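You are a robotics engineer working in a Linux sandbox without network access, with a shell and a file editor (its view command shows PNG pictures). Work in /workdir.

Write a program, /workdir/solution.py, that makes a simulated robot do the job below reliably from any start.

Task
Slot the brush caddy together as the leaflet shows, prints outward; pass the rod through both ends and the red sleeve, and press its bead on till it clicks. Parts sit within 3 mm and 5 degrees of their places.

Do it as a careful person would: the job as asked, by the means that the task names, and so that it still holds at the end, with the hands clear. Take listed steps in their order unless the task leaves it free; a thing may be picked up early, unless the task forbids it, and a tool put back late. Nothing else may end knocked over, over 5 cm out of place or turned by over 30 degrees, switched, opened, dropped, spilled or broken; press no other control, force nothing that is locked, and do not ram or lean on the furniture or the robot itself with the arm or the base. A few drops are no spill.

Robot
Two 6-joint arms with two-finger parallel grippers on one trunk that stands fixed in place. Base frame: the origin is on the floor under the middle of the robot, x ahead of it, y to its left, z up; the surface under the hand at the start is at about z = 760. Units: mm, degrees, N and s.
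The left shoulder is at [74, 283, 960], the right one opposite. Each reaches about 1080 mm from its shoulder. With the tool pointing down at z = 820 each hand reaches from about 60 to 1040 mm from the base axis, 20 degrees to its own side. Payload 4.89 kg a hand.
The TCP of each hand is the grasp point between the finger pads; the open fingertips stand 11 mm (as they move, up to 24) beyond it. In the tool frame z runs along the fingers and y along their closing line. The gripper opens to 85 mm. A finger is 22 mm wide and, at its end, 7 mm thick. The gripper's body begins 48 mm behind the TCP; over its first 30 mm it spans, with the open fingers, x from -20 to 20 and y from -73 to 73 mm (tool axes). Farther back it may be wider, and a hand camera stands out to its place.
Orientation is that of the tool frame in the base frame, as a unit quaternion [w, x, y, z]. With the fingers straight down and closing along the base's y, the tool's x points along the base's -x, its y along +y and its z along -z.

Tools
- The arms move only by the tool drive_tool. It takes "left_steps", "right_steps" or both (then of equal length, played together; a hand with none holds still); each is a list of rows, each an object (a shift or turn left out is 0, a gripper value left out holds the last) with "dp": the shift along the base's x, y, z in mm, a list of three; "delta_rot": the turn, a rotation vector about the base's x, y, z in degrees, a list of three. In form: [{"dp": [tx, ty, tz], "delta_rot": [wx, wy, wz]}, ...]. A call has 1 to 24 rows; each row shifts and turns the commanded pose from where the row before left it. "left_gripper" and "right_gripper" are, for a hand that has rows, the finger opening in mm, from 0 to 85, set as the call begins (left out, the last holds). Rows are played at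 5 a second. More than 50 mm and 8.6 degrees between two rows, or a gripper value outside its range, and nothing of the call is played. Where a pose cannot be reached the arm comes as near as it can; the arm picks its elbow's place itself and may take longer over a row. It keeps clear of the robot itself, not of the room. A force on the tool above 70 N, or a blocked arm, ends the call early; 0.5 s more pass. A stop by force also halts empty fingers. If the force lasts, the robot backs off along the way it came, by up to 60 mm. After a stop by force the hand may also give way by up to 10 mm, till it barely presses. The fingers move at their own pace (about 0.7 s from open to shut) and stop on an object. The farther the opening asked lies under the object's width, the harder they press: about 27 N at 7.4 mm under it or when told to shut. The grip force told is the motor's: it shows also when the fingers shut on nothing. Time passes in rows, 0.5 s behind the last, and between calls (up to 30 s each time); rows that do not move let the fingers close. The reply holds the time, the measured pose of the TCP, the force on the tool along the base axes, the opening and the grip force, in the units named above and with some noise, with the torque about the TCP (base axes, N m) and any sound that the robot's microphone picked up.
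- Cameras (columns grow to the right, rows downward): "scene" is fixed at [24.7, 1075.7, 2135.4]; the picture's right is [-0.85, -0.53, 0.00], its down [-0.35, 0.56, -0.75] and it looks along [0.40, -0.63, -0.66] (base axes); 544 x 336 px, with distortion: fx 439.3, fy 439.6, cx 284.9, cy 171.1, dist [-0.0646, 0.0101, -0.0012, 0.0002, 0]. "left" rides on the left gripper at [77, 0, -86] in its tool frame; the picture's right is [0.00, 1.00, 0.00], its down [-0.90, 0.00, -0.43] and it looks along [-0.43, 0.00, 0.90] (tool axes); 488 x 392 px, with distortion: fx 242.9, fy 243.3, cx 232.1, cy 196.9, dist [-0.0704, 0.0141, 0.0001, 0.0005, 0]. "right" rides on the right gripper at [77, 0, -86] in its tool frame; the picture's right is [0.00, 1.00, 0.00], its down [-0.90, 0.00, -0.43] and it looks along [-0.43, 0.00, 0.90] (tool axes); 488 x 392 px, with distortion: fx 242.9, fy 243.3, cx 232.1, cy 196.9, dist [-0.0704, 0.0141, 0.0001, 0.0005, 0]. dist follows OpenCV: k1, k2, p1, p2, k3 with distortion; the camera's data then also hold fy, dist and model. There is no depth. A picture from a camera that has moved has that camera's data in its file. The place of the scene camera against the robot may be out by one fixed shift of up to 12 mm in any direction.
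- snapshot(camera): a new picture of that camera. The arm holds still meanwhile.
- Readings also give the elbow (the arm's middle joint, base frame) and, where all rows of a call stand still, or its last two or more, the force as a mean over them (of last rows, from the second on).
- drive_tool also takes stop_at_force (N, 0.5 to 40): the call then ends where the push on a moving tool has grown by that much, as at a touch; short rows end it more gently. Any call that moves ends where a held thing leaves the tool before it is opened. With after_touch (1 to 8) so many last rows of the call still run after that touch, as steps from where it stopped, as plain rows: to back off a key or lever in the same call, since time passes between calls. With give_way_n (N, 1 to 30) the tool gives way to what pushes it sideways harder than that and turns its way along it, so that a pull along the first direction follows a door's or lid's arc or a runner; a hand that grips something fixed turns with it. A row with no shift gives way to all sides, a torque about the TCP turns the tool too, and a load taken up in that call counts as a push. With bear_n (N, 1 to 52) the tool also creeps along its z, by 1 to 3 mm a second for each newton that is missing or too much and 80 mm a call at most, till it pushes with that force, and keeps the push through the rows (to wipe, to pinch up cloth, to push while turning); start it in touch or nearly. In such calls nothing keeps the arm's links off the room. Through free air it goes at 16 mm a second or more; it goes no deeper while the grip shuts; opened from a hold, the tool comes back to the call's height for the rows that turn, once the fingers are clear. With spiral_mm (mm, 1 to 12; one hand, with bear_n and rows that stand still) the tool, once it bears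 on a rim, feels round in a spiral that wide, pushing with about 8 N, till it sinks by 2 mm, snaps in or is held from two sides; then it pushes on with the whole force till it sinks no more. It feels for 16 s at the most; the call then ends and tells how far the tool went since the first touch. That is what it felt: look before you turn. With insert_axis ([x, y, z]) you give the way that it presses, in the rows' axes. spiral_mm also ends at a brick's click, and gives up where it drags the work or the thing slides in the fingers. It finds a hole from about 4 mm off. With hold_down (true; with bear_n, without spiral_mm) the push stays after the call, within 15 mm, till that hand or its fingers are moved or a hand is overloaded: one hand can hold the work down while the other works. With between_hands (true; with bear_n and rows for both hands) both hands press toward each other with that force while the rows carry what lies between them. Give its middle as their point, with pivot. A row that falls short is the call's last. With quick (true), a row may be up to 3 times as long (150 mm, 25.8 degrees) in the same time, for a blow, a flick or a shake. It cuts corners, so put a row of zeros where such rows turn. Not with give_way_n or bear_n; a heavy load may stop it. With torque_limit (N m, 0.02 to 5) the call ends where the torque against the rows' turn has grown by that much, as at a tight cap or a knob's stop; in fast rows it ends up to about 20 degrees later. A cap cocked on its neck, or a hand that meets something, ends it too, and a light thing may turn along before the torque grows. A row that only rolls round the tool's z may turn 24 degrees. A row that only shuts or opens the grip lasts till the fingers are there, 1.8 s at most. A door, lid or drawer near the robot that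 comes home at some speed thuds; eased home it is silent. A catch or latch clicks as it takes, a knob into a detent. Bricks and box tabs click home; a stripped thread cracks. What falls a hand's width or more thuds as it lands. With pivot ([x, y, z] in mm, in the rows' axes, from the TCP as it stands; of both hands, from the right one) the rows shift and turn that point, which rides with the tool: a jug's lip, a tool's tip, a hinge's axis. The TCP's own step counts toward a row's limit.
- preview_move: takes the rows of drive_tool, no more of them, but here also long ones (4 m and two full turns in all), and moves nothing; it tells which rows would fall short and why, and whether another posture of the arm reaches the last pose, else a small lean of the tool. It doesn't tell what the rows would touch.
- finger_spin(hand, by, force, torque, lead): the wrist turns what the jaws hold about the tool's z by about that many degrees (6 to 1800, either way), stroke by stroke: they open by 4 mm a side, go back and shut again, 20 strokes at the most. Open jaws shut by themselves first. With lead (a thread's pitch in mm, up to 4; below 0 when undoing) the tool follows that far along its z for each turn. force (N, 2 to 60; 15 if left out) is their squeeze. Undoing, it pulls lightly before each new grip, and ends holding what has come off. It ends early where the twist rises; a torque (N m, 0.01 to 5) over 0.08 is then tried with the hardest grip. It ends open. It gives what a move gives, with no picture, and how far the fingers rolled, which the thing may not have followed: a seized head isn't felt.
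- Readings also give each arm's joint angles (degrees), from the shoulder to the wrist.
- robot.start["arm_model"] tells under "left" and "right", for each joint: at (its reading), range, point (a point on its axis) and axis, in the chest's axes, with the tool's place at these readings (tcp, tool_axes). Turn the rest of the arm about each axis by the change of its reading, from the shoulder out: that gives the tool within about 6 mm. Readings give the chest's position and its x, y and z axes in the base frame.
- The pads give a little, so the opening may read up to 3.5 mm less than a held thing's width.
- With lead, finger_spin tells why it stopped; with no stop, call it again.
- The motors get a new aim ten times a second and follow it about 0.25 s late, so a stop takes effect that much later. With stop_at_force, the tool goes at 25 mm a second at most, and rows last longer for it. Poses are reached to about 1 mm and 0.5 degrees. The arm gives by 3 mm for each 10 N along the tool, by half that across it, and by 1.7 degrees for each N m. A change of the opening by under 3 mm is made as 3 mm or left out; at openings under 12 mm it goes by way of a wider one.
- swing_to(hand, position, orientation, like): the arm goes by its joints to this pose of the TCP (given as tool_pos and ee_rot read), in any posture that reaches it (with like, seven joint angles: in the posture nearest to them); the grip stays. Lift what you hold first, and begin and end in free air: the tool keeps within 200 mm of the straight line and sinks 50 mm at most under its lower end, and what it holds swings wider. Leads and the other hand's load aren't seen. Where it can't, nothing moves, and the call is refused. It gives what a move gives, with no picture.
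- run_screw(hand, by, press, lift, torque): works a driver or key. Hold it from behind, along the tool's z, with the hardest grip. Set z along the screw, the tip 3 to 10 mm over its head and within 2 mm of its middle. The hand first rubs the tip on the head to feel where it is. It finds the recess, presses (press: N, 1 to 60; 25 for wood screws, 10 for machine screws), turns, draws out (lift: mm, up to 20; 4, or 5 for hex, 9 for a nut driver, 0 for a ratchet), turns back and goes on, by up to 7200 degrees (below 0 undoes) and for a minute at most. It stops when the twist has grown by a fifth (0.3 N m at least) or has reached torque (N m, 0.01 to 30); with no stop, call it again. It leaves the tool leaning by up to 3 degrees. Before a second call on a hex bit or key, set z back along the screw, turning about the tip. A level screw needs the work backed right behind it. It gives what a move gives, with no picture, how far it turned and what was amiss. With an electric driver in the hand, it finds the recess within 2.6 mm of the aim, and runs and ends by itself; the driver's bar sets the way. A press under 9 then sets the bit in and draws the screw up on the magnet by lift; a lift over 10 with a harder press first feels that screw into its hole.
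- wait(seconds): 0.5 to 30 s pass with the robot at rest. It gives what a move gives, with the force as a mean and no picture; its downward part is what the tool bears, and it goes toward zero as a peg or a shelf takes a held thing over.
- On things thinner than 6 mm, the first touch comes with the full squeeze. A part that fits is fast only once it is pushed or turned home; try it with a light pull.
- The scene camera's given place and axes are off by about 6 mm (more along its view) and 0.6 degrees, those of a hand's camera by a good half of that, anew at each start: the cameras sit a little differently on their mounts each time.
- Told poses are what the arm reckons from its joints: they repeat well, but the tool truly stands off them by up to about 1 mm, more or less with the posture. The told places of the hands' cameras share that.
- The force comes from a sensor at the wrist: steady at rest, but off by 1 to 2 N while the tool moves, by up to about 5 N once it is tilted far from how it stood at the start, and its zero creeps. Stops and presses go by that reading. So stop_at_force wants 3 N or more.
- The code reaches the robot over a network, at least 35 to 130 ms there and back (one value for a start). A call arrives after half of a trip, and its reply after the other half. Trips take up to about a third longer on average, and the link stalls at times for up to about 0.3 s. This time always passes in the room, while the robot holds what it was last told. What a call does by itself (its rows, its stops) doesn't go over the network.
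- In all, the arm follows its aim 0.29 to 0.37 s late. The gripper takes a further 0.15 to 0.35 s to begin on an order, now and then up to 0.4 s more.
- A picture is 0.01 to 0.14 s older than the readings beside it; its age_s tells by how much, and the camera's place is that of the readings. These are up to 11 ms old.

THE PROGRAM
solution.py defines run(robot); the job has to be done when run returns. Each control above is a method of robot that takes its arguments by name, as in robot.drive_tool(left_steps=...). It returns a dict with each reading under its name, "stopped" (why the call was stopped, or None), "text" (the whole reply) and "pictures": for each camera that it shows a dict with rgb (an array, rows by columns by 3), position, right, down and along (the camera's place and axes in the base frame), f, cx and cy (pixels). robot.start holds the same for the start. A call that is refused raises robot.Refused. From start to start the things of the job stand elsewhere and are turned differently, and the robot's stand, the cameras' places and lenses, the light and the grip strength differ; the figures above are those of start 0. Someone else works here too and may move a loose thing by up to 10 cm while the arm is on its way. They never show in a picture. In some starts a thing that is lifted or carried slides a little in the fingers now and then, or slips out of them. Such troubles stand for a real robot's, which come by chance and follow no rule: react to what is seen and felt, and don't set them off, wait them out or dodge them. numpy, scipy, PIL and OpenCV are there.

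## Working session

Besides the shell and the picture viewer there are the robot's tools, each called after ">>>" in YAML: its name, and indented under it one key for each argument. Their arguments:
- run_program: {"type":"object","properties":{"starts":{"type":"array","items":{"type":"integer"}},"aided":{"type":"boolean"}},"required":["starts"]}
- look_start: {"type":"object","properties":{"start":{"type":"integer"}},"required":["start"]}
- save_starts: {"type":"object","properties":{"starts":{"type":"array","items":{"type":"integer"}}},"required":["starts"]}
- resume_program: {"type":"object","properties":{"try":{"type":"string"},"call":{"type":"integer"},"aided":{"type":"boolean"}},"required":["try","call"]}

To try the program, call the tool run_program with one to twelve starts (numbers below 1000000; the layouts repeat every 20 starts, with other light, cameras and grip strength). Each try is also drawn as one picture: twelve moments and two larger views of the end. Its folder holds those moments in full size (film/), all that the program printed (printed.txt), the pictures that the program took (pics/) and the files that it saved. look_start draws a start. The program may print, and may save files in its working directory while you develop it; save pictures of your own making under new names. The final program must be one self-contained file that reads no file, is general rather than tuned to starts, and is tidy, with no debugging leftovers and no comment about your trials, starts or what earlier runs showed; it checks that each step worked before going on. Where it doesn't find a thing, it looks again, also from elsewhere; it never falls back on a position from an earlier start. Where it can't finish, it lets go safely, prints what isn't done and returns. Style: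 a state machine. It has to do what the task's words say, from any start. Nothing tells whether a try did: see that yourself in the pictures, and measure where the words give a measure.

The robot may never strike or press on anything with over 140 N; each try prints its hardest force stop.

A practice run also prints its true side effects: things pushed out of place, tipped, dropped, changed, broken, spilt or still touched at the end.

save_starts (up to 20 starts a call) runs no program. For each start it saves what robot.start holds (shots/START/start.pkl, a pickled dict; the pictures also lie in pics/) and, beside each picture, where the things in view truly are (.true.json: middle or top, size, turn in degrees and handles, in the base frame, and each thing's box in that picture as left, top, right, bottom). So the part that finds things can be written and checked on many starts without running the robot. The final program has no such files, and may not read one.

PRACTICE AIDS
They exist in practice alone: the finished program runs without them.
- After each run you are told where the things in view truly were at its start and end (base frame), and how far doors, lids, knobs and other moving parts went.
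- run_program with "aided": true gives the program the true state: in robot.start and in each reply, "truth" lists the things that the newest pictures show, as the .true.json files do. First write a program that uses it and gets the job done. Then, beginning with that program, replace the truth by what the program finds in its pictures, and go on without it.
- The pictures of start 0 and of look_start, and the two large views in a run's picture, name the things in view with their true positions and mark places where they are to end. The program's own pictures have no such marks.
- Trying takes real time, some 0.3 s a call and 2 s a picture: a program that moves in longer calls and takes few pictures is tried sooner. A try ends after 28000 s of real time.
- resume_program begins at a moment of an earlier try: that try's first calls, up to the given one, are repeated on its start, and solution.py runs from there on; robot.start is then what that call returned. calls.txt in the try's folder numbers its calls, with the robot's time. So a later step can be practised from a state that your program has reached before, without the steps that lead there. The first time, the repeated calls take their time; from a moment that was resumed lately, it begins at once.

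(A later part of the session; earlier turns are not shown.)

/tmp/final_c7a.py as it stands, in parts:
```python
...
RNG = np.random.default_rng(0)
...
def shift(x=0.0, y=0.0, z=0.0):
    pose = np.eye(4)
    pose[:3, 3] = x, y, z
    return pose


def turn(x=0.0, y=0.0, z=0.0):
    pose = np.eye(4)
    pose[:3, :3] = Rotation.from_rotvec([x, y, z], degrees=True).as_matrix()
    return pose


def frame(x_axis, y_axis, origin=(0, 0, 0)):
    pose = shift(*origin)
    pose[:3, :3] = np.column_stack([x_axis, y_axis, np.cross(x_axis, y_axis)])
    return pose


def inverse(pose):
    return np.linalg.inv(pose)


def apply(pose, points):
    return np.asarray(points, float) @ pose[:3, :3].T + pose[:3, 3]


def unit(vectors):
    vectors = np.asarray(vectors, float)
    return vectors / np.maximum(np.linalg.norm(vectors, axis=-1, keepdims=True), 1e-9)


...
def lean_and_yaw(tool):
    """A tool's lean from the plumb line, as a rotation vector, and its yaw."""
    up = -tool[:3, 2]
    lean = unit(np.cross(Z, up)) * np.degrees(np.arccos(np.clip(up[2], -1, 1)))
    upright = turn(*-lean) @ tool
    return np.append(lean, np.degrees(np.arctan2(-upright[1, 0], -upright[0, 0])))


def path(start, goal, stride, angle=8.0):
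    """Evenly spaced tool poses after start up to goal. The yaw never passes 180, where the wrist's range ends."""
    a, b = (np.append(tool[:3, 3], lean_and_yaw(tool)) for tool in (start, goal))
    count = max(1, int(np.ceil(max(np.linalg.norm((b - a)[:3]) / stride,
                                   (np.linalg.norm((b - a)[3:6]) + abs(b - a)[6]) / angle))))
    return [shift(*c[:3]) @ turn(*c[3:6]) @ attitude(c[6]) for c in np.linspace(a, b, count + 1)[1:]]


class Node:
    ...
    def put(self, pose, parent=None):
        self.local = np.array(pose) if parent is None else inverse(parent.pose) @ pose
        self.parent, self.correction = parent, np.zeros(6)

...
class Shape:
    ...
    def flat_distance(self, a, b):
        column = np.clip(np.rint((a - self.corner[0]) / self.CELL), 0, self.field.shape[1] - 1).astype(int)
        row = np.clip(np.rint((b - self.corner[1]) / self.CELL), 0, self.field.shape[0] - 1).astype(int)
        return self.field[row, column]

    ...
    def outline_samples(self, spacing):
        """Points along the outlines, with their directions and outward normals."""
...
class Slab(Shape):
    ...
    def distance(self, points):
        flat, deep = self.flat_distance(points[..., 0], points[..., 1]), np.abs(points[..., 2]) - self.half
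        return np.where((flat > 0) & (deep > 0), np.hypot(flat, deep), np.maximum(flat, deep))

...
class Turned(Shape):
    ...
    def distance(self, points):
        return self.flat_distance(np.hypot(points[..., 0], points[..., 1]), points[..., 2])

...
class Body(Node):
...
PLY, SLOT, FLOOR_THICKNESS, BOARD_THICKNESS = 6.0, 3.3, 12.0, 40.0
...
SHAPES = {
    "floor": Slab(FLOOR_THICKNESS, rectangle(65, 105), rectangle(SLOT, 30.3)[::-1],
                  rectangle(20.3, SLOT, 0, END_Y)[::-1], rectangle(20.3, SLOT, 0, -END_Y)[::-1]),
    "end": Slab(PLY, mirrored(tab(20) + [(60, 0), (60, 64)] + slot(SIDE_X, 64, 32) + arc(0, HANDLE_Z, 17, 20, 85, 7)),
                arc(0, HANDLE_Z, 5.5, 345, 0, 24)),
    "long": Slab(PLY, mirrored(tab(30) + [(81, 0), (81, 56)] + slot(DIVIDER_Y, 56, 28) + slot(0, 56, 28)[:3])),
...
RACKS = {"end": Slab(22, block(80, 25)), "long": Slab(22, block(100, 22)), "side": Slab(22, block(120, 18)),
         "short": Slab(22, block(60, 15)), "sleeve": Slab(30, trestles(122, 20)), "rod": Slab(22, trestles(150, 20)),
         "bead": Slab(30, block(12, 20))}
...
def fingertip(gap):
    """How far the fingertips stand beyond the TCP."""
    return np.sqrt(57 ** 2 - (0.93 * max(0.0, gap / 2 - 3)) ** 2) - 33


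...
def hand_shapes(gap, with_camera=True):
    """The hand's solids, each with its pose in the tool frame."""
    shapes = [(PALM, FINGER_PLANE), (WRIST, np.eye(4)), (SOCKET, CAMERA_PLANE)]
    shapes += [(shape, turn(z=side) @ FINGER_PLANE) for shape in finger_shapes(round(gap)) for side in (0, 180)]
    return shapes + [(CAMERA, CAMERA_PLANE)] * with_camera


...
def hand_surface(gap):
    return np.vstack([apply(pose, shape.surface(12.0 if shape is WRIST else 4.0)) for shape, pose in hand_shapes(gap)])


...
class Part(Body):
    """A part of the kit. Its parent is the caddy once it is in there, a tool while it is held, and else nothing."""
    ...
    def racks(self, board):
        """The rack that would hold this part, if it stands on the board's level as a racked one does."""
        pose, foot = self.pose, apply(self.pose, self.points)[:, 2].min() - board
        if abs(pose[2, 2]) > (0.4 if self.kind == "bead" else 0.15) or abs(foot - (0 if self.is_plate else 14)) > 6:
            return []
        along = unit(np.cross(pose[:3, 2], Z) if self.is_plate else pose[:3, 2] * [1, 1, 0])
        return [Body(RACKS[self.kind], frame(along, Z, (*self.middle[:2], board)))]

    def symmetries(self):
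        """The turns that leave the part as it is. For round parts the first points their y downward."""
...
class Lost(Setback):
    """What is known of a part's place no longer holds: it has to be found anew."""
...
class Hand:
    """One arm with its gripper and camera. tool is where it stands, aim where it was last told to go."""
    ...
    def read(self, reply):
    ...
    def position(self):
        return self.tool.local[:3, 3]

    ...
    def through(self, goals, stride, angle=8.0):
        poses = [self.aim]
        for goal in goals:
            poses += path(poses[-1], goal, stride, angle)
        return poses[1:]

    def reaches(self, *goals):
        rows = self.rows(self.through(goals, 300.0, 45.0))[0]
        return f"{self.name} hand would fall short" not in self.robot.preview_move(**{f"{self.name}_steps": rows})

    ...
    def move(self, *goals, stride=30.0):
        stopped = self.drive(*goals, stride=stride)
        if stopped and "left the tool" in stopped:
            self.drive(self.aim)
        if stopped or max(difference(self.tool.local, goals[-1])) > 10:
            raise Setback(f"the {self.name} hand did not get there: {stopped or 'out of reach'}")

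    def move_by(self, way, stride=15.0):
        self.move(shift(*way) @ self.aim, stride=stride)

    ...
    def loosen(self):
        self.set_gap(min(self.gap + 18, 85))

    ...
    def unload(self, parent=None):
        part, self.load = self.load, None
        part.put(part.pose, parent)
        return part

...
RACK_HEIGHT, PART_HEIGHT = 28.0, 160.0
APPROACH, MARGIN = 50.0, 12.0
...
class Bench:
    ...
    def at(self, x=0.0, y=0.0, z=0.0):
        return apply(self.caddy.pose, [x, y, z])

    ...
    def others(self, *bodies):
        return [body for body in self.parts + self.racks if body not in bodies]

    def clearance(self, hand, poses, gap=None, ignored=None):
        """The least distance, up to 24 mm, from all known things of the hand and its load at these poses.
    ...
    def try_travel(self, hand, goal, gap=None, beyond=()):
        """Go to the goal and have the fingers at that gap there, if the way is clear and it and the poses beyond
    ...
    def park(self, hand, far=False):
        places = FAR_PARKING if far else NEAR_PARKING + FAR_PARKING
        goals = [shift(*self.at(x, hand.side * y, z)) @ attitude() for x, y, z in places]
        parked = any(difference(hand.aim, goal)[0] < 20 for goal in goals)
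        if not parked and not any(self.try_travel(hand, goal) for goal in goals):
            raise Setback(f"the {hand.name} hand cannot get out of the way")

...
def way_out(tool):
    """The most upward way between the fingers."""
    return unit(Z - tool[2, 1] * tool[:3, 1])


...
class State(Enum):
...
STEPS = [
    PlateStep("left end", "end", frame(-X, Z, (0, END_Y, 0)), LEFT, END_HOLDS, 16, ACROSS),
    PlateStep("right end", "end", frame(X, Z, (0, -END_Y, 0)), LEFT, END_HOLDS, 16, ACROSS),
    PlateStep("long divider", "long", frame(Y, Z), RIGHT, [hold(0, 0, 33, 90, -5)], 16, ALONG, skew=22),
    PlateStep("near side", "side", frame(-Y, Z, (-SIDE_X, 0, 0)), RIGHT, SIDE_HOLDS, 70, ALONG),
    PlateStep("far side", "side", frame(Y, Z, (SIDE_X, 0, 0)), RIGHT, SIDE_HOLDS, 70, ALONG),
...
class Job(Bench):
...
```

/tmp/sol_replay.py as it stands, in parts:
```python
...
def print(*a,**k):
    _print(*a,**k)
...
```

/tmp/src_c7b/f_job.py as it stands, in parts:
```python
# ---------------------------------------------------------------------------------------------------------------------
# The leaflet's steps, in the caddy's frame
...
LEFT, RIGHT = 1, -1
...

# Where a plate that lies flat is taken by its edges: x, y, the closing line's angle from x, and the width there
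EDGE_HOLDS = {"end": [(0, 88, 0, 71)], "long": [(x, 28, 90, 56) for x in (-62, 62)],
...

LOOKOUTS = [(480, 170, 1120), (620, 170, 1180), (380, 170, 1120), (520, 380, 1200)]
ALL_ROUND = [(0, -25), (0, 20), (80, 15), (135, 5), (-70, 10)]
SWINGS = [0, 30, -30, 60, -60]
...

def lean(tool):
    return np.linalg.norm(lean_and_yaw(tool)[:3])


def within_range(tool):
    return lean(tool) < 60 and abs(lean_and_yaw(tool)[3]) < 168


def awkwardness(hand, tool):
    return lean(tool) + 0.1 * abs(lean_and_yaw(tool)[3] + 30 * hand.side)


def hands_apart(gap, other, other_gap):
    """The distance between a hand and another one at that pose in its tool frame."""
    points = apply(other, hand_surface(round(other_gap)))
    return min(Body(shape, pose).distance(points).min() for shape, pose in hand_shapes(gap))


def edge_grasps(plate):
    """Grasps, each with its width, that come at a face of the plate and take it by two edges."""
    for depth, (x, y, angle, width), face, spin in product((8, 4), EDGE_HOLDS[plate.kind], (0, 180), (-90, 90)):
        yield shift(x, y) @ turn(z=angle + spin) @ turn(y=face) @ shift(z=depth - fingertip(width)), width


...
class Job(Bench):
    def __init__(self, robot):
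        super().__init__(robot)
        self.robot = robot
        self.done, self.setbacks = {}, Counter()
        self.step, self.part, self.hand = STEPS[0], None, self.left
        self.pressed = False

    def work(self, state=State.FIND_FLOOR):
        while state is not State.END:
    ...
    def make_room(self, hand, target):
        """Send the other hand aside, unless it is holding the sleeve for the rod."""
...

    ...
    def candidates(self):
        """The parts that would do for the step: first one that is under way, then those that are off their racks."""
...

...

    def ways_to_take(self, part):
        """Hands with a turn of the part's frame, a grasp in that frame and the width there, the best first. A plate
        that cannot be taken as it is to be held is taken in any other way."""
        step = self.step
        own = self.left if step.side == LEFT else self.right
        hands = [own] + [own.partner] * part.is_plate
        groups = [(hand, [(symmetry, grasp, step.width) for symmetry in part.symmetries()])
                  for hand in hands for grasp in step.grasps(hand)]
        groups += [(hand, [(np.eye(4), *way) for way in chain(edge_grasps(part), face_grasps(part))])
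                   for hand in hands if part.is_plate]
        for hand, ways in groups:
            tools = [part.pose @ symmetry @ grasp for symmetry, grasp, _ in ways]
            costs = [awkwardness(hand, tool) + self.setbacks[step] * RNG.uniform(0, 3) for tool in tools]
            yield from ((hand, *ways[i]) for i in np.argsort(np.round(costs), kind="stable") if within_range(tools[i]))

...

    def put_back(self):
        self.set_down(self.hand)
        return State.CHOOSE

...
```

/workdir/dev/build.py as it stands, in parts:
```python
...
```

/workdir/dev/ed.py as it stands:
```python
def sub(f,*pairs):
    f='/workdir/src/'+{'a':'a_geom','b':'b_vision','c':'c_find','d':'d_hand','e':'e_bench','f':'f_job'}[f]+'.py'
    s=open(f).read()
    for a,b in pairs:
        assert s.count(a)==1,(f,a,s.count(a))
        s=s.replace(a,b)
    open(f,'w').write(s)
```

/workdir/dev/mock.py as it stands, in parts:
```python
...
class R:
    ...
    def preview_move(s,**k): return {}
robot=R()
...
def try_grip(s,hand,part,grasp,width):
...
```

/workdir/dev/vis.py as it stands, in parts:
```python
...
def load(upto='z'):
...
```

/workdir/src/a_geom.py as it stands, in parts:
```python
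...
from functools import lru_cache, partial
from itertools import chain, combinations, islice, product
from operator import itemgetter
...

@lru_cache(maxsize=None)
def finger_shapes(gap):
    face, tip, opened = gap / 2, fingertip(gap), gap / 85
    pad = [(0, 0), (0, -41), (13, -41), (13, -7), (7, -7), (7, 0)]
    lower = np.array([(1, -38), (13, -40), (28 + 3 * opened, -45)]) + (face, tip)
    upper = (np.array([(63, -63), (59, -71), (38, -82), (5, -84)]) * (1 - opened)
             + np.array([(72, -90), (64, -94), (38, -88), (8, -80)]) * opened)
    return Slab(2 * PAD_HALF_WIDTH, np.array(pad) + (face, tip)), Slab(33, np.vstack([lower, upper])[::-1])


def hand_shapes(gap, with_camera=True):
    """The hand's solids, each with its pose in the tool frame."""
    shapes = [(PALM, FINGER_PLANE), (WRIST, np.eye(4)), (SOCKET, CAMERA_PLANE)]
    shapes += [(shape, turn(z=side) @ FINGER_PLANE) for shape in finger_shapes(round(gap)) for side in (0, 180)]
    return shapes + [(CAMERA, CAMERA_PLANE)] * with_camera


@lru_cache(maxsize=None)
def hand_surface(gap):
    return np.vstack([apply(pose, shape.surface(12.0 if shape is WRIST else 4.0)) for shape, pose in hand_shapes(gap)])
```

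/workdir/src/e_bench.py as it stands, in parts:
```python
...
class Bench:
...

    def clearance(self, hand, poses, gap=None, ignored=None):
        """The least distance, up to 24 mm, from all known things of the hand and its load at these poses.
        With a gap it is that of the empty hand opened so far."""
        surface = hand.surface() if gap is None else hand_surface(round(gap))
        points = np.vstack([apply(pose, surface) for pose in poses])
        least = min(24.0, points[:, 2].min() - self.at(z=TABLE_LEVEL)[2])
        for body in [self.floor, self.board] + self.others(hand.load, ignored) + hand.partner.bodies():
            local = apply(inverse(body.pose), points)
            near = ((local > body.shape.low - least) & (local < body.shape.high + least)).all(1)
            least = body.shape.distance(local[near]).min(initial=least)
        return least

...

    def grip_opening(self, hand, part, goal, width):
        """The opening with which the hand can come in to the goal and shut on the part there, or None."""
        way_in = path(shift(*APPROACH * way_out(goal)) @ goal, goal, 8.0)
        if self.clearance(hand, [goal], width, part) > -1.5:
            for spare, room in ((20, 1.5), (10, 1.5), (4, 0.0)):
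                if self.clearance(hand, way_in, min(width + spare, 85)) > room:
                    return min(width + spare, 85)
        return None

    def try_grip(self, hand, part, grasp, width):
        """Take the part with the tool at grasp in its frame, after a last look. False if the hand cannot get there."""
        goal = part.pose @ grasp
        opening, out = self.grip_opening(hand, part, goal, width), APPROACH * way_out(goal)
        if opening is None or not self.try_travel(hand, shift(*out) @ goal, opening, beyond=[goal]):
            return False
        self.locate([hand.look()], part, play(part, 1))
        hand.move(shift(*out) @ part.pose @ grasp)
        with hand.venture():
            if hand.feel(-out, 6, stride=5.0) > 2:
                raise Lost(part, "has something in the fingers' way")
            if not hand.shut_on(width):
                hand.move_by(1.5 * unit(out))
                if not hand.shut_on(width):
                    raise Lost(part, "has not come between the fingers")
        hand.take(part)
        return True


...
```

```bash
cd /workdir && pip list 2>/dev/null | head -30; cat > dev/x_adopt.py <<'E'
# ---- begin in the middle of a try: floor given, seated parts adopted
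import os as _os
def _ff(self):
    for hand in self.hands:
        hand.told_mount=hand.camera.local=pickle_mount[hand.name]
    self.caddy.put(shift(*FLOOR_AT))
    for step in STEPS[:N_DONE]:
        part=Part(step.kind,step.place,self.caddy); self.parts.append(part); self.done[step]=part
    for kind,x,y in (('end',80,205),('end',20,205),('side',104,-260),('side',54,-260),('short',70,340),('short',15,340),('short',-40,340),('long',4,-260)):
        self.racks.append(Body(RACKS[kind],frame(Y,Z,self.at(x,y,-12))))
    for hand in self.hands: hand.move(shift(z=max(0,1100-hand.aim[2,3]))@hand.aim)
    return State.CALIBRATE
Job.find_floor=_ff
_init=Hand.__init__
pickle_mount={}
def _i(self,robot,name,side):
    if name not in (robot.start.get('pictures') or {}):
        r=robot.snapshot(camera=name); robot.start=dict(robot.start); robot.start['pictures']={**(robot.start.get('pictures') or {}),name:r['pictures'][name]}
    _init(self,robot,name,side); pickle_mount[name]=self.told_mount
Hand.__init__=_i
_as=Job.after_setback
def _a(self,state,setback):
    s=_as(self,state,setback)
    return State.END if sum(self.setbacks.values())>=1 else s
Job.after_setback=_a
E
python - <<'E'
import re
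for r in ('029_start47','029_start50'):
    L=[l.split() for l in open('/workdir/runs/%s/calls.txt'%r)]
    print(r,''.join({'d':'d','s':'S','p':'p','w':'w'}[l[3][0]]+('[%s]'%l[0] if int(l[0])%20==0 else '') for l in L))
E
```

```text
029_start47 ddSpdpdSpdSpdSpdSpdd[20]SpdpdSpdSpdSpdSpddSp[40]dpdSpdSpdSpdSpddSpdS[60]pdSpdSpdSpddSpdpdSpd[80]SpdSpdSpddSpddpdSddd[100]ddpddpdSSdSSddddSpdS[120]pdpddSdddddpdpddSpdS[140]pdSpdSpddSpdpdSpdSpd[160]SpdSpddSpdpdSpdSpdSp[180]dSpddSpdpdSdddddpppp[200]ppdpddddpdSpdSpdSpdS[220]pddSpdSpdSpdSpdSpddS[240]pdpdSpdSpdSpdSpddSpd[260]pdSdddddppppppdpdddd[280]pdSpdSpdSpdSpddSpdSp[300]dSpdSpdSpddSpdpdSpdS[320]pdSpdSpddSpdpdSddddd[340]ppppppdpddddpdSpdSpd[360]SpdSpddSpdSpdSpdSpdS[380]pddSpdpdSpdSpdSpdSpd[400]dSpdpdSdddddppppppdp[420]ddddpdSpdSpdSpdSpddS[440]pdSpdSpdSpdSpddSpdpd[460]SpdSpdSpdSpddSpdpdSd[480]ddddppppppdpddddpd
029_start50 ddSpdpdSpdSpdSpdSpdd[20]SpdpdSpdSpdSpdSpddSp[40]dpdSpdSpdSpdSpddSpdS[60]pdSpdSpdSpddSpdpdSpd[80]SpdSpdSpddSpddpdSddd[100]ddpddpdSSdSSddddSpdS[120]pdpddSdddddpdddpdSSd[140]SSddddSpdSpddpdSdddd[160]dpdddpddSSdSSddddSpd[180]SpdpddSdddddpddpdSSd[200]SSdddddSpdSpdpdddSdd[220]dddpdddpdSSdSSdddddS[240]pdSpddpdSdddddpdpddS[260]pdSpdSpdSpddSpdpdSpd[280]SpdSpdSpddSpdpddSpdS[300]pdSpdSpddSpddpdSdddd[320]dpddpdSSdSSdddddSpdS[340]pddSpdpddpdSdddddpdd[360]pdSSdSSdddddSpdSpddS[380]pdpdpdSpdSpdSpdSpddS[400]pdpdSpdSpdSpdSpddSpd[420]pdSpdSpdSpdSpddSpdpd[440]SpdSpdSpdSpddSpdpdSp[460]dSpdSpdSpddSpdpdSpdS[480]pdSpdSpddSpdpdSpdSpd[500]SpdSpddSpdpdSpdSpdSp[520]dSpddSpdpdSpdSpdSpdS[540]pddSpdpdSpdSpdSpdSpd[560]dSpdpdSpdSpdSpdSpddS[580]pdpdSpdSpdSpdSpddSpd[600]pdSpdSpdSpdSpddSpdpd[620]SpdSpdSpdSpddSpdpdSp[640]dSpdSpdSpddSpd
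```

```bash
cd /workdir && (echo "FLOOR_AT=(520,20,812);N_DONE=1"; cat dev/x_adopt.py) > /tmp/x.py && EXTRA=/tmp/x.py python dev/build.py dev
```

```text
1973 lines
```

>>> resume_program:
  try: "029_start47"
  call: 133

```text
start 47: the program ran to its end; ended at 379 s after 108 calls; force stops 0; side effects: cd end is still touched; picture: runs/031_start47/film.png
truly, at the start (base frame, mm): berry end panel middle [600.0, 225.0, 878.0], turned -90.0 degrees; berry end panel middle [540.0, 225.0, 878.0], turned -90.0 degrees; long divider middle [525.0, -240.0, 833.0], turned -90.0 degrees; flower side panel middle [625.0, -240.0, 832.0], turned -90.0 degrees; flower side panel middle [575.0, -240.0, 832.0], turned -90.0 degrees; short divider middle [590.0, 360.0, 828.0], turned -90.0 degrees; short divider middle [535.0, 360.0, 828.0], turned -90.0 degrees; short divider middle [480.0, 360.0, 828.0], turned -90.0 degrees; handle sleeve middle [472.0, -240.0, 825.0], turned 5.0 degrees; handle rod middle [419.0, -236.0, 827.0], turned 180.0 degrees; handle bead middle [465.0, 222.0, 825.0], turned 91.0 degrees; caddy floor middle [520.0, 20.0, 806.0], turned -90.0 degrees; caddy work board middle [520.0, 20.0, 793.0], turned -90.0 degrees; drying box door middle [851.0, -226.0, 887.0], turned to 0.0 degrees (shut 0.0, open 110.0); mixing cup middle [782.0, 358.0, 795.0], turned -90.0 degrees; wax tin middle [800.0, 245.0, 770.0], turned -90.0 degrees
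truly, at the end (base frame, mm): berry end panel middle [511.0, -74.0, 856.0], turned -21.0 degrees; berry end panel middle [520.0, 105.0, 879.0], turned -180.0 degrees; long divider middle [525.0, -240.0, 833.0], turned -90.0 degrees; flower side panel middle [625.0, -240.0, 832.0], turned -90.0 degrees; flower side panel middle [575.0, -240.0, 832.0], turned -90.0 degrees; short divider middle [590.0, 360.0, 828.0], turned -90.0 degrees; short divider middle [535.0, 360.0, 828.0], turned -90.0 degrees; short divider middle [480.0, 360.0, 828.0], turned -90.0 degrees; handle sleeve middle [472.0, -240.0, 825.0], turned -24.0 degrees; handle rod middle [419.0, -236.0, 827.0], turned 180.0 degrees; handle bead middle [465.0, 222.0, 825.0], turned 91.0 degrees; caddy floor middle [520.0, 20.0, 806.0], turned -90.0 degrees; caddy work board middle [520.0, 20.0, 793.0], turned -90.0 degrees; sponge middle [800.0, 45.0, 776.0]; drying box door middle [851.0, -226.0, 887.0], turned to 0.0 degrees (shut 0.0, open 110.0); felt block middle [775.0, 155.0, 774.0], turned -55.0 degrees
truly, parts that move: drying box door turns from 0 (shut) to 110 (open) degrees: 0 at the start, 0 to 0 on the way, 0 at the end; drying box knob turns from -35 (shut) to 35 (open) degrees: -35 at the start, -35 to -35 on the way, -35 at the end
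Setback in HAND_OVER (right end): the end cannot be passed on
Not done: right end, long divider, near side, far side, left short divider, middle short divider, right short divider, sleeve, rod, bead
END #108 t=378 cpu=41
```

```bash
cd /workdir && cat runs/031*/log.txt | cut -c1-260; (echo "FLOOR_AT=(520,-80,812);N_DONE=5"; cat dev/x_adopt.py) > /tmp/x.py && EXTRA=/tmp/x.py python dev/build.py dev
```

```text
[calibrate] left end #4 t=210 cpu=1
   M1 #41 node d[-0.5 -0.2  0.6] r[-0.   0.1  0. ] 
      node d[ 1.8 -1.9 -3.2] r[-0.1  0.4 -0.1] 
      node d[ 0.9 -0.5  0.7] r[-0.3 -0.1 -0.2]  | floor 0.69/5838
[search] left end #41 t=261 cpu=4
   M2 #93  | floor 0.69/7321
   F end 0.83 [ -9.2 -94.    3.4] y [-0.36 -0.93  0.01] z [ 0.   -0.01 -1.  ]
   F side 0.75 0.71 [ 104.9 -259.3   19.1] y [-0.  0.  1.] z [-1. -0. -0.]
   F side 0.74 0.80 [  54.9 -259.4   19.4] y [ 0. -0.  1.] z [-1. -0.  0.]
   F short 0.76 0.67 [ 69.4 339.   15.7] y [0. 0. 1.] z [ 1. -0. -0.]
   F short 0.78 0.71 [ 14.7 338.9  15.6] y [0.   0.01 1.  ] z [-1.  0.  0.]
   F short 0.73 0.66 [-40.3 338.6  15.5] y [0.   0.01 1.  ] z [-1. -0.  0.]
   F sleeve 0.81 [ -47.8 -259.4   12.7] y [-0.13 -0.    0.99] z [ 0. -1. -0.]
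   F rod 0.81 [-100.2 -255.1   15.3] y [-0.05 -0.01  1.  ] z [0.   1.   0.01]
   F bead 0.78 [-54.8 201.2  12.7] y [0.89 0.02 0.45] z [-0.01 -1.    0.06]
   F long 0.83 0.68 [   5.1 -259.    21.1] y [-0.  0.  1.] z [-1. -0. -0.]
[pick] right end #93 t=332 cpu=40
   L #98 end d[ 0.2 -0.  -0. ] r[-0.5 -0.1 -0.4] 0.81  (M3 0.82/1124 | M4 0.82/1125)
   feel #100 left [  0.2  -0.1 -50. ] 6N left -0.5 F[0.2 0.  0.1]
[hand_over] right end #103 t=378 cpu=41
   #104 right hand would fall short: row 1, 2 (row 1: the arm would meet the other arm; short by 66.0 mm and 10.0 degrees; no clear posture reaches the last p
   #105 right hand would fall short: row 1, 2 (row 1: the arm would meet the other arm; short by 69.0 mm and 12.0 degrees; no clear posture reaches the last p
   #106 right hand would fall short: row 1, 2 (row 1: the arm would meet the other arm; short by 66.0 mm and 12.0 degrees; no clear posture reaches the last p
   #107 right hand would fall short: row 1, 2, 3 (row 1: the arm would meet the other arm; short by 20.0 mm and 5.0 degrees; no clear posture reaches the last
   #108 right hand would fall short: row 1, 2, 3 (row 1: the arm would meet the other arm; short by 21.0 mm and 5.0 degrees; no clear posture reaches the last
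!! Setback in HAND_OVER (right end): the end cannot be passed on
!! Not done: right end, long divider, near side, far side, left short divider, middle short divider, right short divider, sleeve, rod, bead
!! END #108 t=378 cpu=41
1973 lines
```

>>> resume_program:
  try: "029_start50"
  call: 256

```text
start 50: the program ran to its end; ended at 685 s after 168 calls; force stops 0; side effects: none; picture: runs/032_start50/film.png
truly, at the start (base frame, mm): berry end panel middle [600.0, 125.0, 878.0], turned -90.0 degrees; berry end panel middle [540.0, 125.0, 878.0], turned -90.0 degrees; long divider middle [525.0, -340.0, 833.0], turned -90.0 degrees; flower side panel middle [625.0, -340.0, 832.0], turned -90.0 degrees; flower side panel middle [575.0, -340.0, 832.0], turned -90.0 degrees; short divider middle [590.0, 260.0, 828.0], turned -90.0 degrees; short divider middle [535.0, 260.0, 828.0], turned -90.0 degrees; short divider middle [480.0, 260.0, 828.0], turned -90.0 degrees; handle sleeve middle [472.0, -340.0, 825.0], turned 5.0 degrees; handle rod middle [419.0, -336.0, 827.0], turned 180.0 degrees; handle bead middle [465.0, 122.0, 825.0], turned 91.0 degrees; caddy floor middle [520.0, -80.0, 806.0], turned -90.0 degrees; caddy work board middle [520.0, -80.0, 793.0], turned -90.0 degrees; drying box door middle [851.0, -326.0, 887.0], turned to 0.0 degrees (shut 0.0, open 110.0); felt block middle [775.0, 55.0, 774.0], turned -55.0 degrees; mixing cup middle [782.0, 258.0, 795.0], turned -90.0 degrees
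truly, at the end (base frame, mm): berry end panel middle [520.0, -165.0, 879.0], turned 0.0 degrees; berry end panel middle [520.0, 4.0, 879.0], turned 180.0 degrees; long divider middle [520.0, -80.0, 834.0], turned -90.0 degrees; flower side panel middle [565.0, -80.0, 844.0], turned 90.0 degrees; flower side panel middle [475.0, -80.0, 844.0], turned -90.0 degrees; short divider middle [520.0, -80.0, 840.0], turned 0.0 degrees; short divider middle [520.0, -39.0, 840.0], turned 0.0 degrees; short divider middle [458.0, -106.0, 846.0], turned -53.0 degrees; handle sleeve middle [472.0, -340.0, 825.0], turned -18.0 degrees; handle rod middle [419.0, -336.0, 827.0], turned 180.0 degrees; handle bead middle [465.0, 122.0, 825.0], turned 91.0 degrees; caddy floor middle [520.0, -80.0, 806.0], turned -90.0 degrees; drying box door middle [851.0, -326.0, 887.0], turned to 0.0 degrees (shut 0.0, open 110.0); mixing cup middle [782.0, 258.0, 795.0], turned -90.0 degrees; caddy work board middle [520.0, -80.0, 793.0], turned -90.0 degrees; paint cup middle [770.0, 350.0, 790.0], turned -90.0 degrees
truly, parts that move: drying box door turns from 0 (shut) to 110 (open) degrees: 0 at the start, 0 to 0 on the way, 0 at the end; drying box knob turns from -35 (shut) to 35 (open) degrees: -35 at the start, -35 to -35 on the way, -35 at the end
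Setback in PICK (right short divider): the short lies where the fingers cannot get at it
Not done: right short divider, sleeve, rod, bead
END #168 t=684 cpu=37
```

```bash
cd /workdir && cat runs/032*/log.txt | cut -c1-260 | grep -v "^   [LM]\|feel"
```

```text
[calibrate] left end #4 t=415 cpu=1
      node d[ 1.7 -1.8  6.9] r[-0.1  0.2  0.1] 
      node d[ 2.4 -3.4 -0.4] r[ 0.  -0.  -0.1]  | floor 0.74/3632
[search] left end #42 t=468 cpu=5
   F short 0.83 0.73 [ 68.5 339.8  15.9] y [0. 0. 1.] z [ 1. -0. -0.]
   F short 0.72 0.79 [ 13.7 339.6  15.8] y [0. 0. 1.] z [ 1.  0. -0.]
   F short 0.24 0.80 0.74 [-61.6 -26.3  33.6] y [0.15 0.9  0.41] z [ 0.94 -0.   -0.35]
   F sleeve 0.80 [ -47.2 -259.3   13. ] y [ 0.01 -0.    1.  ] z [0. 1. 0.]
   F rod 0.83 [ -99.6 -255.    15.8] y [-0.21 -0.    0.98] z [0. 1. 0.]
   F bead 0.81 [-55.5 201.7  12.7] y [0.86 0.01 0.51] z [-0.02 -1.    0.04]
[pick] left short divider #94 t=541 cpu=21
[line_up_plate] left short divider #105 t=574 cpu=22
[insert_plate] left short divider #116 t=595 cpu=27
[check_plate] left short divider #120 t=605 cpu=27
[pick] middle short divider #128 t=613 cpu=29
[line_up_plate] middle short divider #141 t=637 cpu=30
[insert_plate] middle short divider #152 t=656 cpu=34
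[check_plate] middle short divider #156 t=668 cpu=34
[pick] right short divider #164 t=675 cpu=36
!! Setback in PICK (right short divider): the short lies where the fingers cannot get at it
!! Not done: right short divider, sleeve, rod, bead
!! END #168 t=684 cpu=37
```

```bash
cd /workdir && PYTHONPATH=dev python - <<'E'
from ed import sub
sub('d',
('''    def reaches(self, *goals):
        rows = self.rows(self.through(goals, 300.0, 45.0))[0]
        return f"{self.name} hand would fall short" not in self.robot.preview_move(**{f"{self.name}_steps": rows})
''','''    def reaches(self, *goals, after=()):
        """Whether the arm can go through the goals, after the other one has gone through those."""
        first, then = (hand.rows(hand.through(way, 300.0, 45.0))[0]
                       for hand, way in ((self.partner, after), (self, goals)))
        steps = {f"{self.name}_steps": [STILL] * len(first) + then}
        if first:
            steps[f"{self.partner.name}_steps"] = first + [STILL] * len(then)
        return "would fall short" not in self.robot.preview_move(**steps)["text"]
'''),
('''class Setback(Exception):''','''STILL = {"dp": [0, 0, 0]}


class Setback(Exception):'''),
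('''        if self.partner.load is part:
            self.partner.unload()
        part.put(part.pose, self.tool)
        self.load, self.taken_at = part, self.aim
''','''        self.taken_at = self.aim
        if self.partner.load is part:
            self.partner.unload()
            self.taken_at = shift(*self.partner.taken_at[:2, 3] - self.position[:2]) @ self.aim
        part.put(part.pose, self.tool)
        self.load = part
'''))
E
grep -n "preview_move" src/*.py dev/mock.py; python - <<'E'
import pickle,glob
R=pickle.load(open(glob.glob('/workdir/runs/031*')[0]+'/rec.pkl','rb'))
for n,kw,r in R['log'][-7:]:
    if n=='preview_move': print(type(r),{k:v for k,v in r.items() if k!='pictures'} if len(r)<8 else list(r)); print(r['text'])
E
cat dev/mock.py
```

```text
src/d_hand.py:95:        return "would fall short" not in self.robot.preview_move(**steps)["text"]
dev/mock.py:24:    def preview_move(s,**k): return {}
<class 'dict'> {'stopped': None, 'text': 'right hand would fall short: row 1, 2 (row 1: the arm would meet the other arm; short by 66.0 mm and 10.0 degrees; no clear posture reaches the last pose from here)', 'right hand would fall short': 'row 1, 2 (row 1: the arm would meet the other arm; short by 66.0 mm and 10.0 degrees; no clear posture reaches the last pose from here)'}
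right hand would fall short: row 1, 2 (row 1: the arm would meet the other arm; short by 66.0 mm and 10.0 degrees; no clear posture reaches the last pose from here)
<class 'dict'> {'stopped': None, 'text': 'right hand would fall short: row 1, 2 (row 1: the arm would meet the other arm; short by 69.0 mm and 12.0 degrees; no clear posture reaches the last pose from here)', 'right hand would fall short': 'row 1, 2 (row 1: the arm would meet the other arm; short by 69.0 mm and 12.0 degrees; no clear posture reaches the last pose from here)'}
right hand would fall short: row 1, 2 (row 1: the arm would meet the other arm; short by 69.0 mm and 12.0 degrees; no clear posture reaches the last pose from here)
<class 'dict'> {'stopped': None, 'text': 'right hand would fall short: row 1, 2 (row 1: the arm would meet the other arm; short by 66.0 mm and 12.0 degrees; no clear posture reaches the last pose from here)', 'right hand would fall short': 'row 1, 2 (row 1: the arm would meet the other arm; short by 66.0 mm and 12.0 degrees; no clear posture reaches the last pose from here)'}
right hand would fall short: row 1, 2 (row 1: the arm would meet the other arm; short by 66.0 mm and 12.0 degrees; no clear posture reaches the last pose from here)
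<class 'dict'> {'stopped': None, 'text': 'right hand would fall short: row 1, 2, 3 (row 1: the arm would meet the other arm; short by 20.0 mm and 5.0 degrees; no clear posture reaches the last pose from here)', 'right hand would fall short': 'row 1, 2, 3 (row 1: the arm would meet the other arm; short by 20.0 mm and 5.0 degrees; no clear posture reaches the last pose from here)'}
right hand would fall short: row 1, 2, 3 (row 1: the arm would meet the other arm; short by 20.0 mm and 5.0 degrees; no clear posture reaches the last pose from here)
<class 'dict'> {'stopped': None, 'text': 'right hand would fall short: row 1, 2, 3 (row 1: the arm would meet the other arm; short by 21.0 mm and 5.0 degrees; no clear posture reaches the last pose from here)', 'right hand would fall short': 'row 1, 2, 3 (row 1: the arm would meet the other arm; short by 21.0 mm and 5.0 degrees; no clear posture reaches the last pose from here)'}
right hand would fall short: row 1, 2, 3 (row 1: the arm would meet the other arm; short by 21.0 mm and 5.0 degrees; no clear posture reaches the last pose from here)
# kinematic mock: mock.py FX FY [python statements]
import sys,pickle,time; sys.path.insert(0,'/workdir/dev')
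import vis; G=vis.load('z'); globals().update(G)
np.set_printoptions(precision=0,suppress=True,linewidth=200)
S=pickle.load(open('/workdir/shots/0/start.pkl','rb')); c=np.array([float(sys.argv[1]),float(sys.argv[2]),812]); P=frame(-Y,Z)
world=[Part(k,shift(c[0]+p[0],c[1]+p[1],p[2])@P) for k,p in [('end',(20,205,811)),('end',(80,205,811)),('long',(5,-260,811)),('side',(55,-260,800)),('side',(105,-260,800)),('short',(-40,340,800)),('short',(15,340,800)),('short',(70,340,800))]]
world+=[Part('sleeve',shift(c[0]-48,c[1]-260,825)@turn(x=-90)),Part('rod',shift(c[0]-100.5,c[1]-349,826)@turn(x=-90)),Part('bead',shift(c[0]-55,c[1]+202,825)@turn(x=90))]
class R:
    class Refused(Exception): pass
    start=S; n=0; width=0; both=0
    def __init__(s): s.T={h:shift(*S[h+'_tool_pos'])@attitude() for h in('left','right')}; s.gap=dict(left=85,right=85)
    def drive_tool(s,**k):
        s.n+=1; r=dict(stopped=None,text='')
        for h in s.T:
            assert len(k.get(h+'_steps',[]))<=24
            for row in k.get(h+'_steps',[]):
                assert np.linalg.norm(row['dp'])<=50 and np.linalg.norm(row['delta_rot'])<=8.6,row
                p=s.T[h][:3,3]; s.T[h]=shift(*p+row['dp'])@turn(*row['delta_rot'])@shift(*-p)@s.T[h]
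            if h+'_gripper' in k: assert 0<=k[h+'_gripper']<=85; s.gap[h]=k[h+'_gripper'] or s.width
            q=Rotation.from_matrix(s.T[h][:3,:3]).as_quat()
            r.update({h+'_tool_pos':s.T[h][:3,3].tolist(),h+'_ee_rot':[q[3],*q[:3]],h+'_finger_gap':s.gap[h],h+'_wrist_force':[0,0,0]})
        if 'left_steps' in k and 'right_steps' in k: s.both+=1; r['text']='snap'*(s.both>3)
        return r
    def preview_move(s,**k): return {}
robot=R()
class V:
    def __init__(s,h): s.tool=h.tool
Hand.look=lambda h:V(h); G['floor_pose']=lambda v:shift(*c); G['floor_tint']=lambda *a:0; G['support']=lambda *a:(.9,100)
Bench.measure=lambda *a:[]; Bench.locate=lambda *a:None
class F:
    def __init__(s,*a): pass
    def find(s,kind,l):
        p=next((p for p in world if p.kind==kind),None); p and world.remove(p); return p
G['Finder']=F
tg=Bench.try_grip
def try_grip(s,hand,part,grasp,width):
    robot.width=width; r=tg(s,hand,part,grasp,width); robot.width=0
    if r: print('     grip',hand.name,width,lean_and_yaw(hand.aim),hand.position-c)
    return r
Bench.try_grip=try_grip
tl=Bench.try_look
def try_look(s,hand,*a):
    r=tl(s,hand,*a)
    if not r: print("     no view",hand.name,a[1:],"%.0f"%s.clearance(hand,[hand.eye_pose(*a)],85))
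    return r
Bench.try_look=try_look
def wrap(n):
    f=getattr(Job,n)
    def g(s):
        t=time.process_time();r=f(s)
        if n!='choose' and VERB: print('%-14s %-20s calls %d cpu %.1f'%(n,s.step.name,robot.n,time.process_time()-t))
        return r
    setattr(Job,n,g)
VERB=1
for s in State:
    if s is not State.END: wrap(s.name.lower())
for a in sys.argv[3:]: exec(a)
job=Job(robot); job.work()
```

```bash
cd /workdir && PYTHONPATH=dev python - <<'E'
from ed import sub
sub('d',
('''        return "would fall short" not in self.robot.preview_move(**steps)["text"]
''','''        return not any(name.endswith("hand would fall short") for name in self.robot.preview_move(**steps))
'''))
s=open('/workdir/src/f_job.py').read()
a=s.index('# Where a plate that lies flat is taken'); b=s.index('LOOKOUTS =')
old1=s[a:b]
a=s.index('def edge_grasps'); b=s.index('# ------',a)
old2=s[a:b]
a=s.index('    def ways_to_take'); b=s.index('    def put_back')
old3=s[a:b]
sub('f',
(old1,'''# Where a plate can be pinched by two edges: x and y midway between them, the closing line's angle from x, the width
EDGE_PINCHES = {
    "end": [(0, 88, 0, 71), (-55, 32, 90, 64), (55, 32, 90, 64)],
    "long": [(x, 28, 90, 56) for x in (-76, -62, 62, 76)] + [(x, 22.5, 90, 67) for x in (-17, 17)],
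    "side": [(x, 32, 90, 64) for x in (-99, -66, -44, -22, 0, 22, 44, 66, 99)],
    "short": [(x, 28, 90, 56) for x in (-36, -24, -14, 14, 24, 36)] + [(0, y, 0, 82) for y in (8, 28, 48)],
}
# Where on the pads a pinch may lie: behind the fingertips and beside their middle, with the flaw that this counts as
PAD_SPOTS = [(14, 0, 0), (8, 0, 3), (4, 0, 10), (5, -7, 25), (5, 7, 25)]

'''),
(old2,'''@lru_cache(maxsize=None)
def loose_grasps(kind):
    """Grasps from all sides for a plate in any pose, by two edges or by its faces, each with its width and flaw."""
    shape = SHAPES[kind]
    rim, _, normals = shape.outline_samples(12.0)
    pinches = [(shift(x, y) @ turn(z=angle - 90), width) for x, y, angle, width in EDGE_PINCHES[kind]]
    pinches += [(shift(*spot) @ turn(x=90), PLY) for spot in rim - 5 * normals if shape.flat_distance(*spot) < -4]
    rolls = [turn(y=roll) @ turn(z=spin) for roll in range(0, 360, 15) for spin in (0, 180)]
    return [(pinch @ roll @ shift(aside, 0, depth - fingertip(width)), width,
             flaw + 0.2 * np.linalg.norm(pinch[:3, 3] - shape.middle) + 25 * (width > 78))
            for (pinch, width), roll, (depth, aside, flaw) in product(pinches, rolls, PAD_SPOTS)]


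def can_meet(grasp, width, other, other_width):
    """Whether a hand can open round a part at the other grasp while one holds it at the first, roughly square to it."""
    taking = inverse(grasp) @ other
    if abs(taking[2, 2]) > 0.6:
        return False
    points = apply(taking, hand_surface(round(min(other_width + 20, 85))))
    return all(Body(shape, pose).distance(points).min() > 4 for shape, pose in hand_shapes(width))


'''),
('''def hands_apart(gap, other, other_gap):
    """The distance between a hand and another one at that pose in its tool frame."""
    points = apply(other, hand_surface(round(other_gap)))
    return min(Body(shape, pose).distance(points).min() for shape, pose in hand_shapes(gap))


''',''),
(old3,'''    def holds(self, hand, part):
        """The ways in which the hand may hold the part for its step: a turn of its frame, a grasp in it, the width."""
        return [(symmetry, grasp, self.step.width) for grasp in self.step.grasps(hand) for symmetry in part.symmetries()]

    def ranked(self, hand, pose, ways, flaws):
        """Those ways to take a part at that pose that the wrist allows, the best first. Each setback stirs them."""
        tools = [pose @ symmetry @ grasp for symmetry, grasp, _ in ways]
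        costs = {i: round(awkwardness(hand, tool) + flaws[i] + self.setbacks[self.step] * RNG.uniform(0, 6))
                 for i, tool in enumerate(tools) if within_range(tool)}
        return [(hand, *ways[i]) for i in sorted(costs, key=costs.get)]

    def ways_to_take(self, part):
        """Hands, each with a way to take the part. A plate that cannot be taken as it is to be held is taken anyhow."""
        pose, own = part.pose, self.left if self.step.side == LEFT else self.right
        for hand in [own] + [own.partner] * part.is_plate:
            holds = self.holds(hand, part)
            yield from self.ranked(hand, pose, holds, 100 * (np.arange(len(holds)) // len(part.symmetries())))
        if part.is_plate:
            grasps, widths, flaws = zip(*loose_grasps(part.kind))
            for hand in sorted(self.hands, key=lambda hand: hand.side * (self.at() - part.middle)[1]):
                yield from self.ranked(hand, pose, list(zip(repeat(np.eye(4)), grasps, widths)), flaws)

    def pick(self):
        for part in self.candidates():
            pose = part.pose
            for hand, symmetry, grasp, width in self.ways_to_take(part):
                part.put(pose @ symmetry)
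                self.make_room(hand, part.middle)
                if self.try_grip(hand, part, grasp, width):
                    hand.move_by((RACK_HEIGHT + MARGIN + 1) * Z, stride=12.0)
                    self.passes = 0
                    return State.CHOOSE
        raise Lost(self.part, "lies where the fingers cannot get at it")

    def ways_to_pass(self, giver, plate):
        """Swings of the meeting, each with a way for the other hand to take the plate: as it is to be held, or else
        so that it can be passed back like that."""
        held = inverse(plate.relative), giver.gap
        direct = [(symmetry, grasp, width) for symmetry, grasp, width in self.holds(giver.partner, plate)
                  if can_meet(*held, symmetry @ grasp, width)]
        yield from product(SWINGS, direct)
        wanted = [(symmetry @ grasp, width) for symmetry, grasp, width in self.holds(giver, plate)]
        between = ((np.eye(4), grasp, width) for grasp, width, _ in sorted(loose_grasps(plate.kind), key=itemgetter(2))
                   if can_meet(*held, grasp, width) and any(can_meet(grasp, width, *way) for way in wanted)
                   and plate.shape.distance(apply(grasp, hand_surface(min(width + 20, 85)))).min() > 3)
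        yield from product(SWINGS, islice(between, 12))

    def hand_over(self):
        """Pass a plate to the other hand. Both hands lean inward, well above the work."""
        giver, taker, plate = self.hand, self.hand.partner, self.part
        self.passes += 1
        if self.passes > 4:
            raise Lost(plate, "does not come into the right hold")
        self.park(taker)
        held = plate.relative
        for swing, (symmetry, grasp, width) in self.ways_to_pass(giver, plate):
            taking = held @ symmetry @ grasp
            both = frame(unit(taking[:3, 2] - Z), unit(taking[:3, 2] + Z), taking[:3, 3])
            meeting = shift(*self.at(-40, 0, 300)) @ turn(z=swing) @ frame(giver.side * Y, -Z) @ inverse(both)
            plate.put(giver.tool.pose @ held @ symmetry, giver.tool)
            if (within_range(meeting, 65) and within_range(meeting @ taking, 65)
                    and taker.reaches(meeting @ taking, after=[meeting]) and self.try_travel(giver, meeting)
                    and self.try_grip(taker, plate, grasp, width)):
                giver.loosen()
                giver.move_by(-60 * giver.aim[:3, 2])
                self.park(giver)
                return State.CHOOSE
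        raise Lost(plate, "cannot be passed on")

'''),
('''def within_range(tool):
    return lean(tool) < 60 and abs(lean_and_yaw(tool)[3]) < 168
''','''def within_range(tool, greatest_lean=60):
    return -tool[2, 2] > np.cos(np.radians(greatest_lean)) and abs(lean_and_yaw(tool)[3]) < 168
'''),
('''def lean(tool):
    return np.linalg.norm(lean_and_yaw(tool)[:3])


''',''),
('''    return lean(tool) + 0.1 * abs(lean_and_yaw(tool)[3] + 30 * hand.side)
''','''    *lean, yaw = lean_and_yaw(tool)
    return np.linalg.norm(lean) + 0.1 * abs(yaw + 30 * hand.side)
'''),
('''        self.pressed = False

    def work''','''        self.pressed, self.passes = False, 0

    def work'''))
sub('a',('chain, combinations, islice, product','chain, combinations, islice, product, repeat'))
sub('e',
('''    def clearance(self, hand, poses, gap=None, ignored=None):''','''    def clearance(self, hand, poses, gap=None):'''),
('''self.others(hand.load, ignored) + hand''','''self.others(hand.load) + hand'''),
('''        way_in = path(shift(*APPROACH * way_out(goal)) @ goal, goal, 8.0)
        if self.clearance(hand, [goal], width, part) > -1.5:
''','''        if self.clearance(hand, [goal], width) > -1.5:
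            way_in = path(shift(*APPROACH * way_out(goal)) @ goal, goal, 8.0)
'''),
('def grip_opening(self, hand, part, goal, width):','def grip_opening(self, hand, goal, width):'),
('can come in to the goal and shut on the part there, or None','can come in to the goal and shut to that width there, or None'),
('self.grip_opening(hand, part, goal, width)','self.grip_opening(hand, goal, width)'))
E
grep -n "lean(" src/*.py; OMP_NUM_THREADS=1 timeout 500 python dev/mock.py 470 20 VERB=0 2>&1 | grep -v "no view"
```

```text
     grip left 6.0 [ 0. -0.  0. 90.] [ 20. 205. 131.]
     grip left 6.0 [ -0.   0.   0. -90.] [ 80. 205. 131.]
     grip right 6.0 [-5.  0.  0. 90.] [   5. -258.   56.]
     grip right 6.0 [-0.  0.  0. 90.] [  55. -260.   48.]
     grip right 6.0 [ -0.  -0.   0. -90.] [ 105. -260.   48.]
     grip left 6.0 [-38.  -0.   0. -90.] [-40. 369.  51.]
     grip left 6.0 [  0.   0.  -0. -90.] [ 15. 362.  46.]
     grip left 6.0 [-38.   0.   0. -90.] [ 70. 369.  51.]
     grip left 22 [-25.   0.   0. -90.] [ -48. -225.   23.]
     grip right 10 [30.  0. -0. 90.] [-101. -284.   24.]
     grip left 22 [  0.   0.  -0. -90.] [-55. 205.  34.]
The caddy is together.
```

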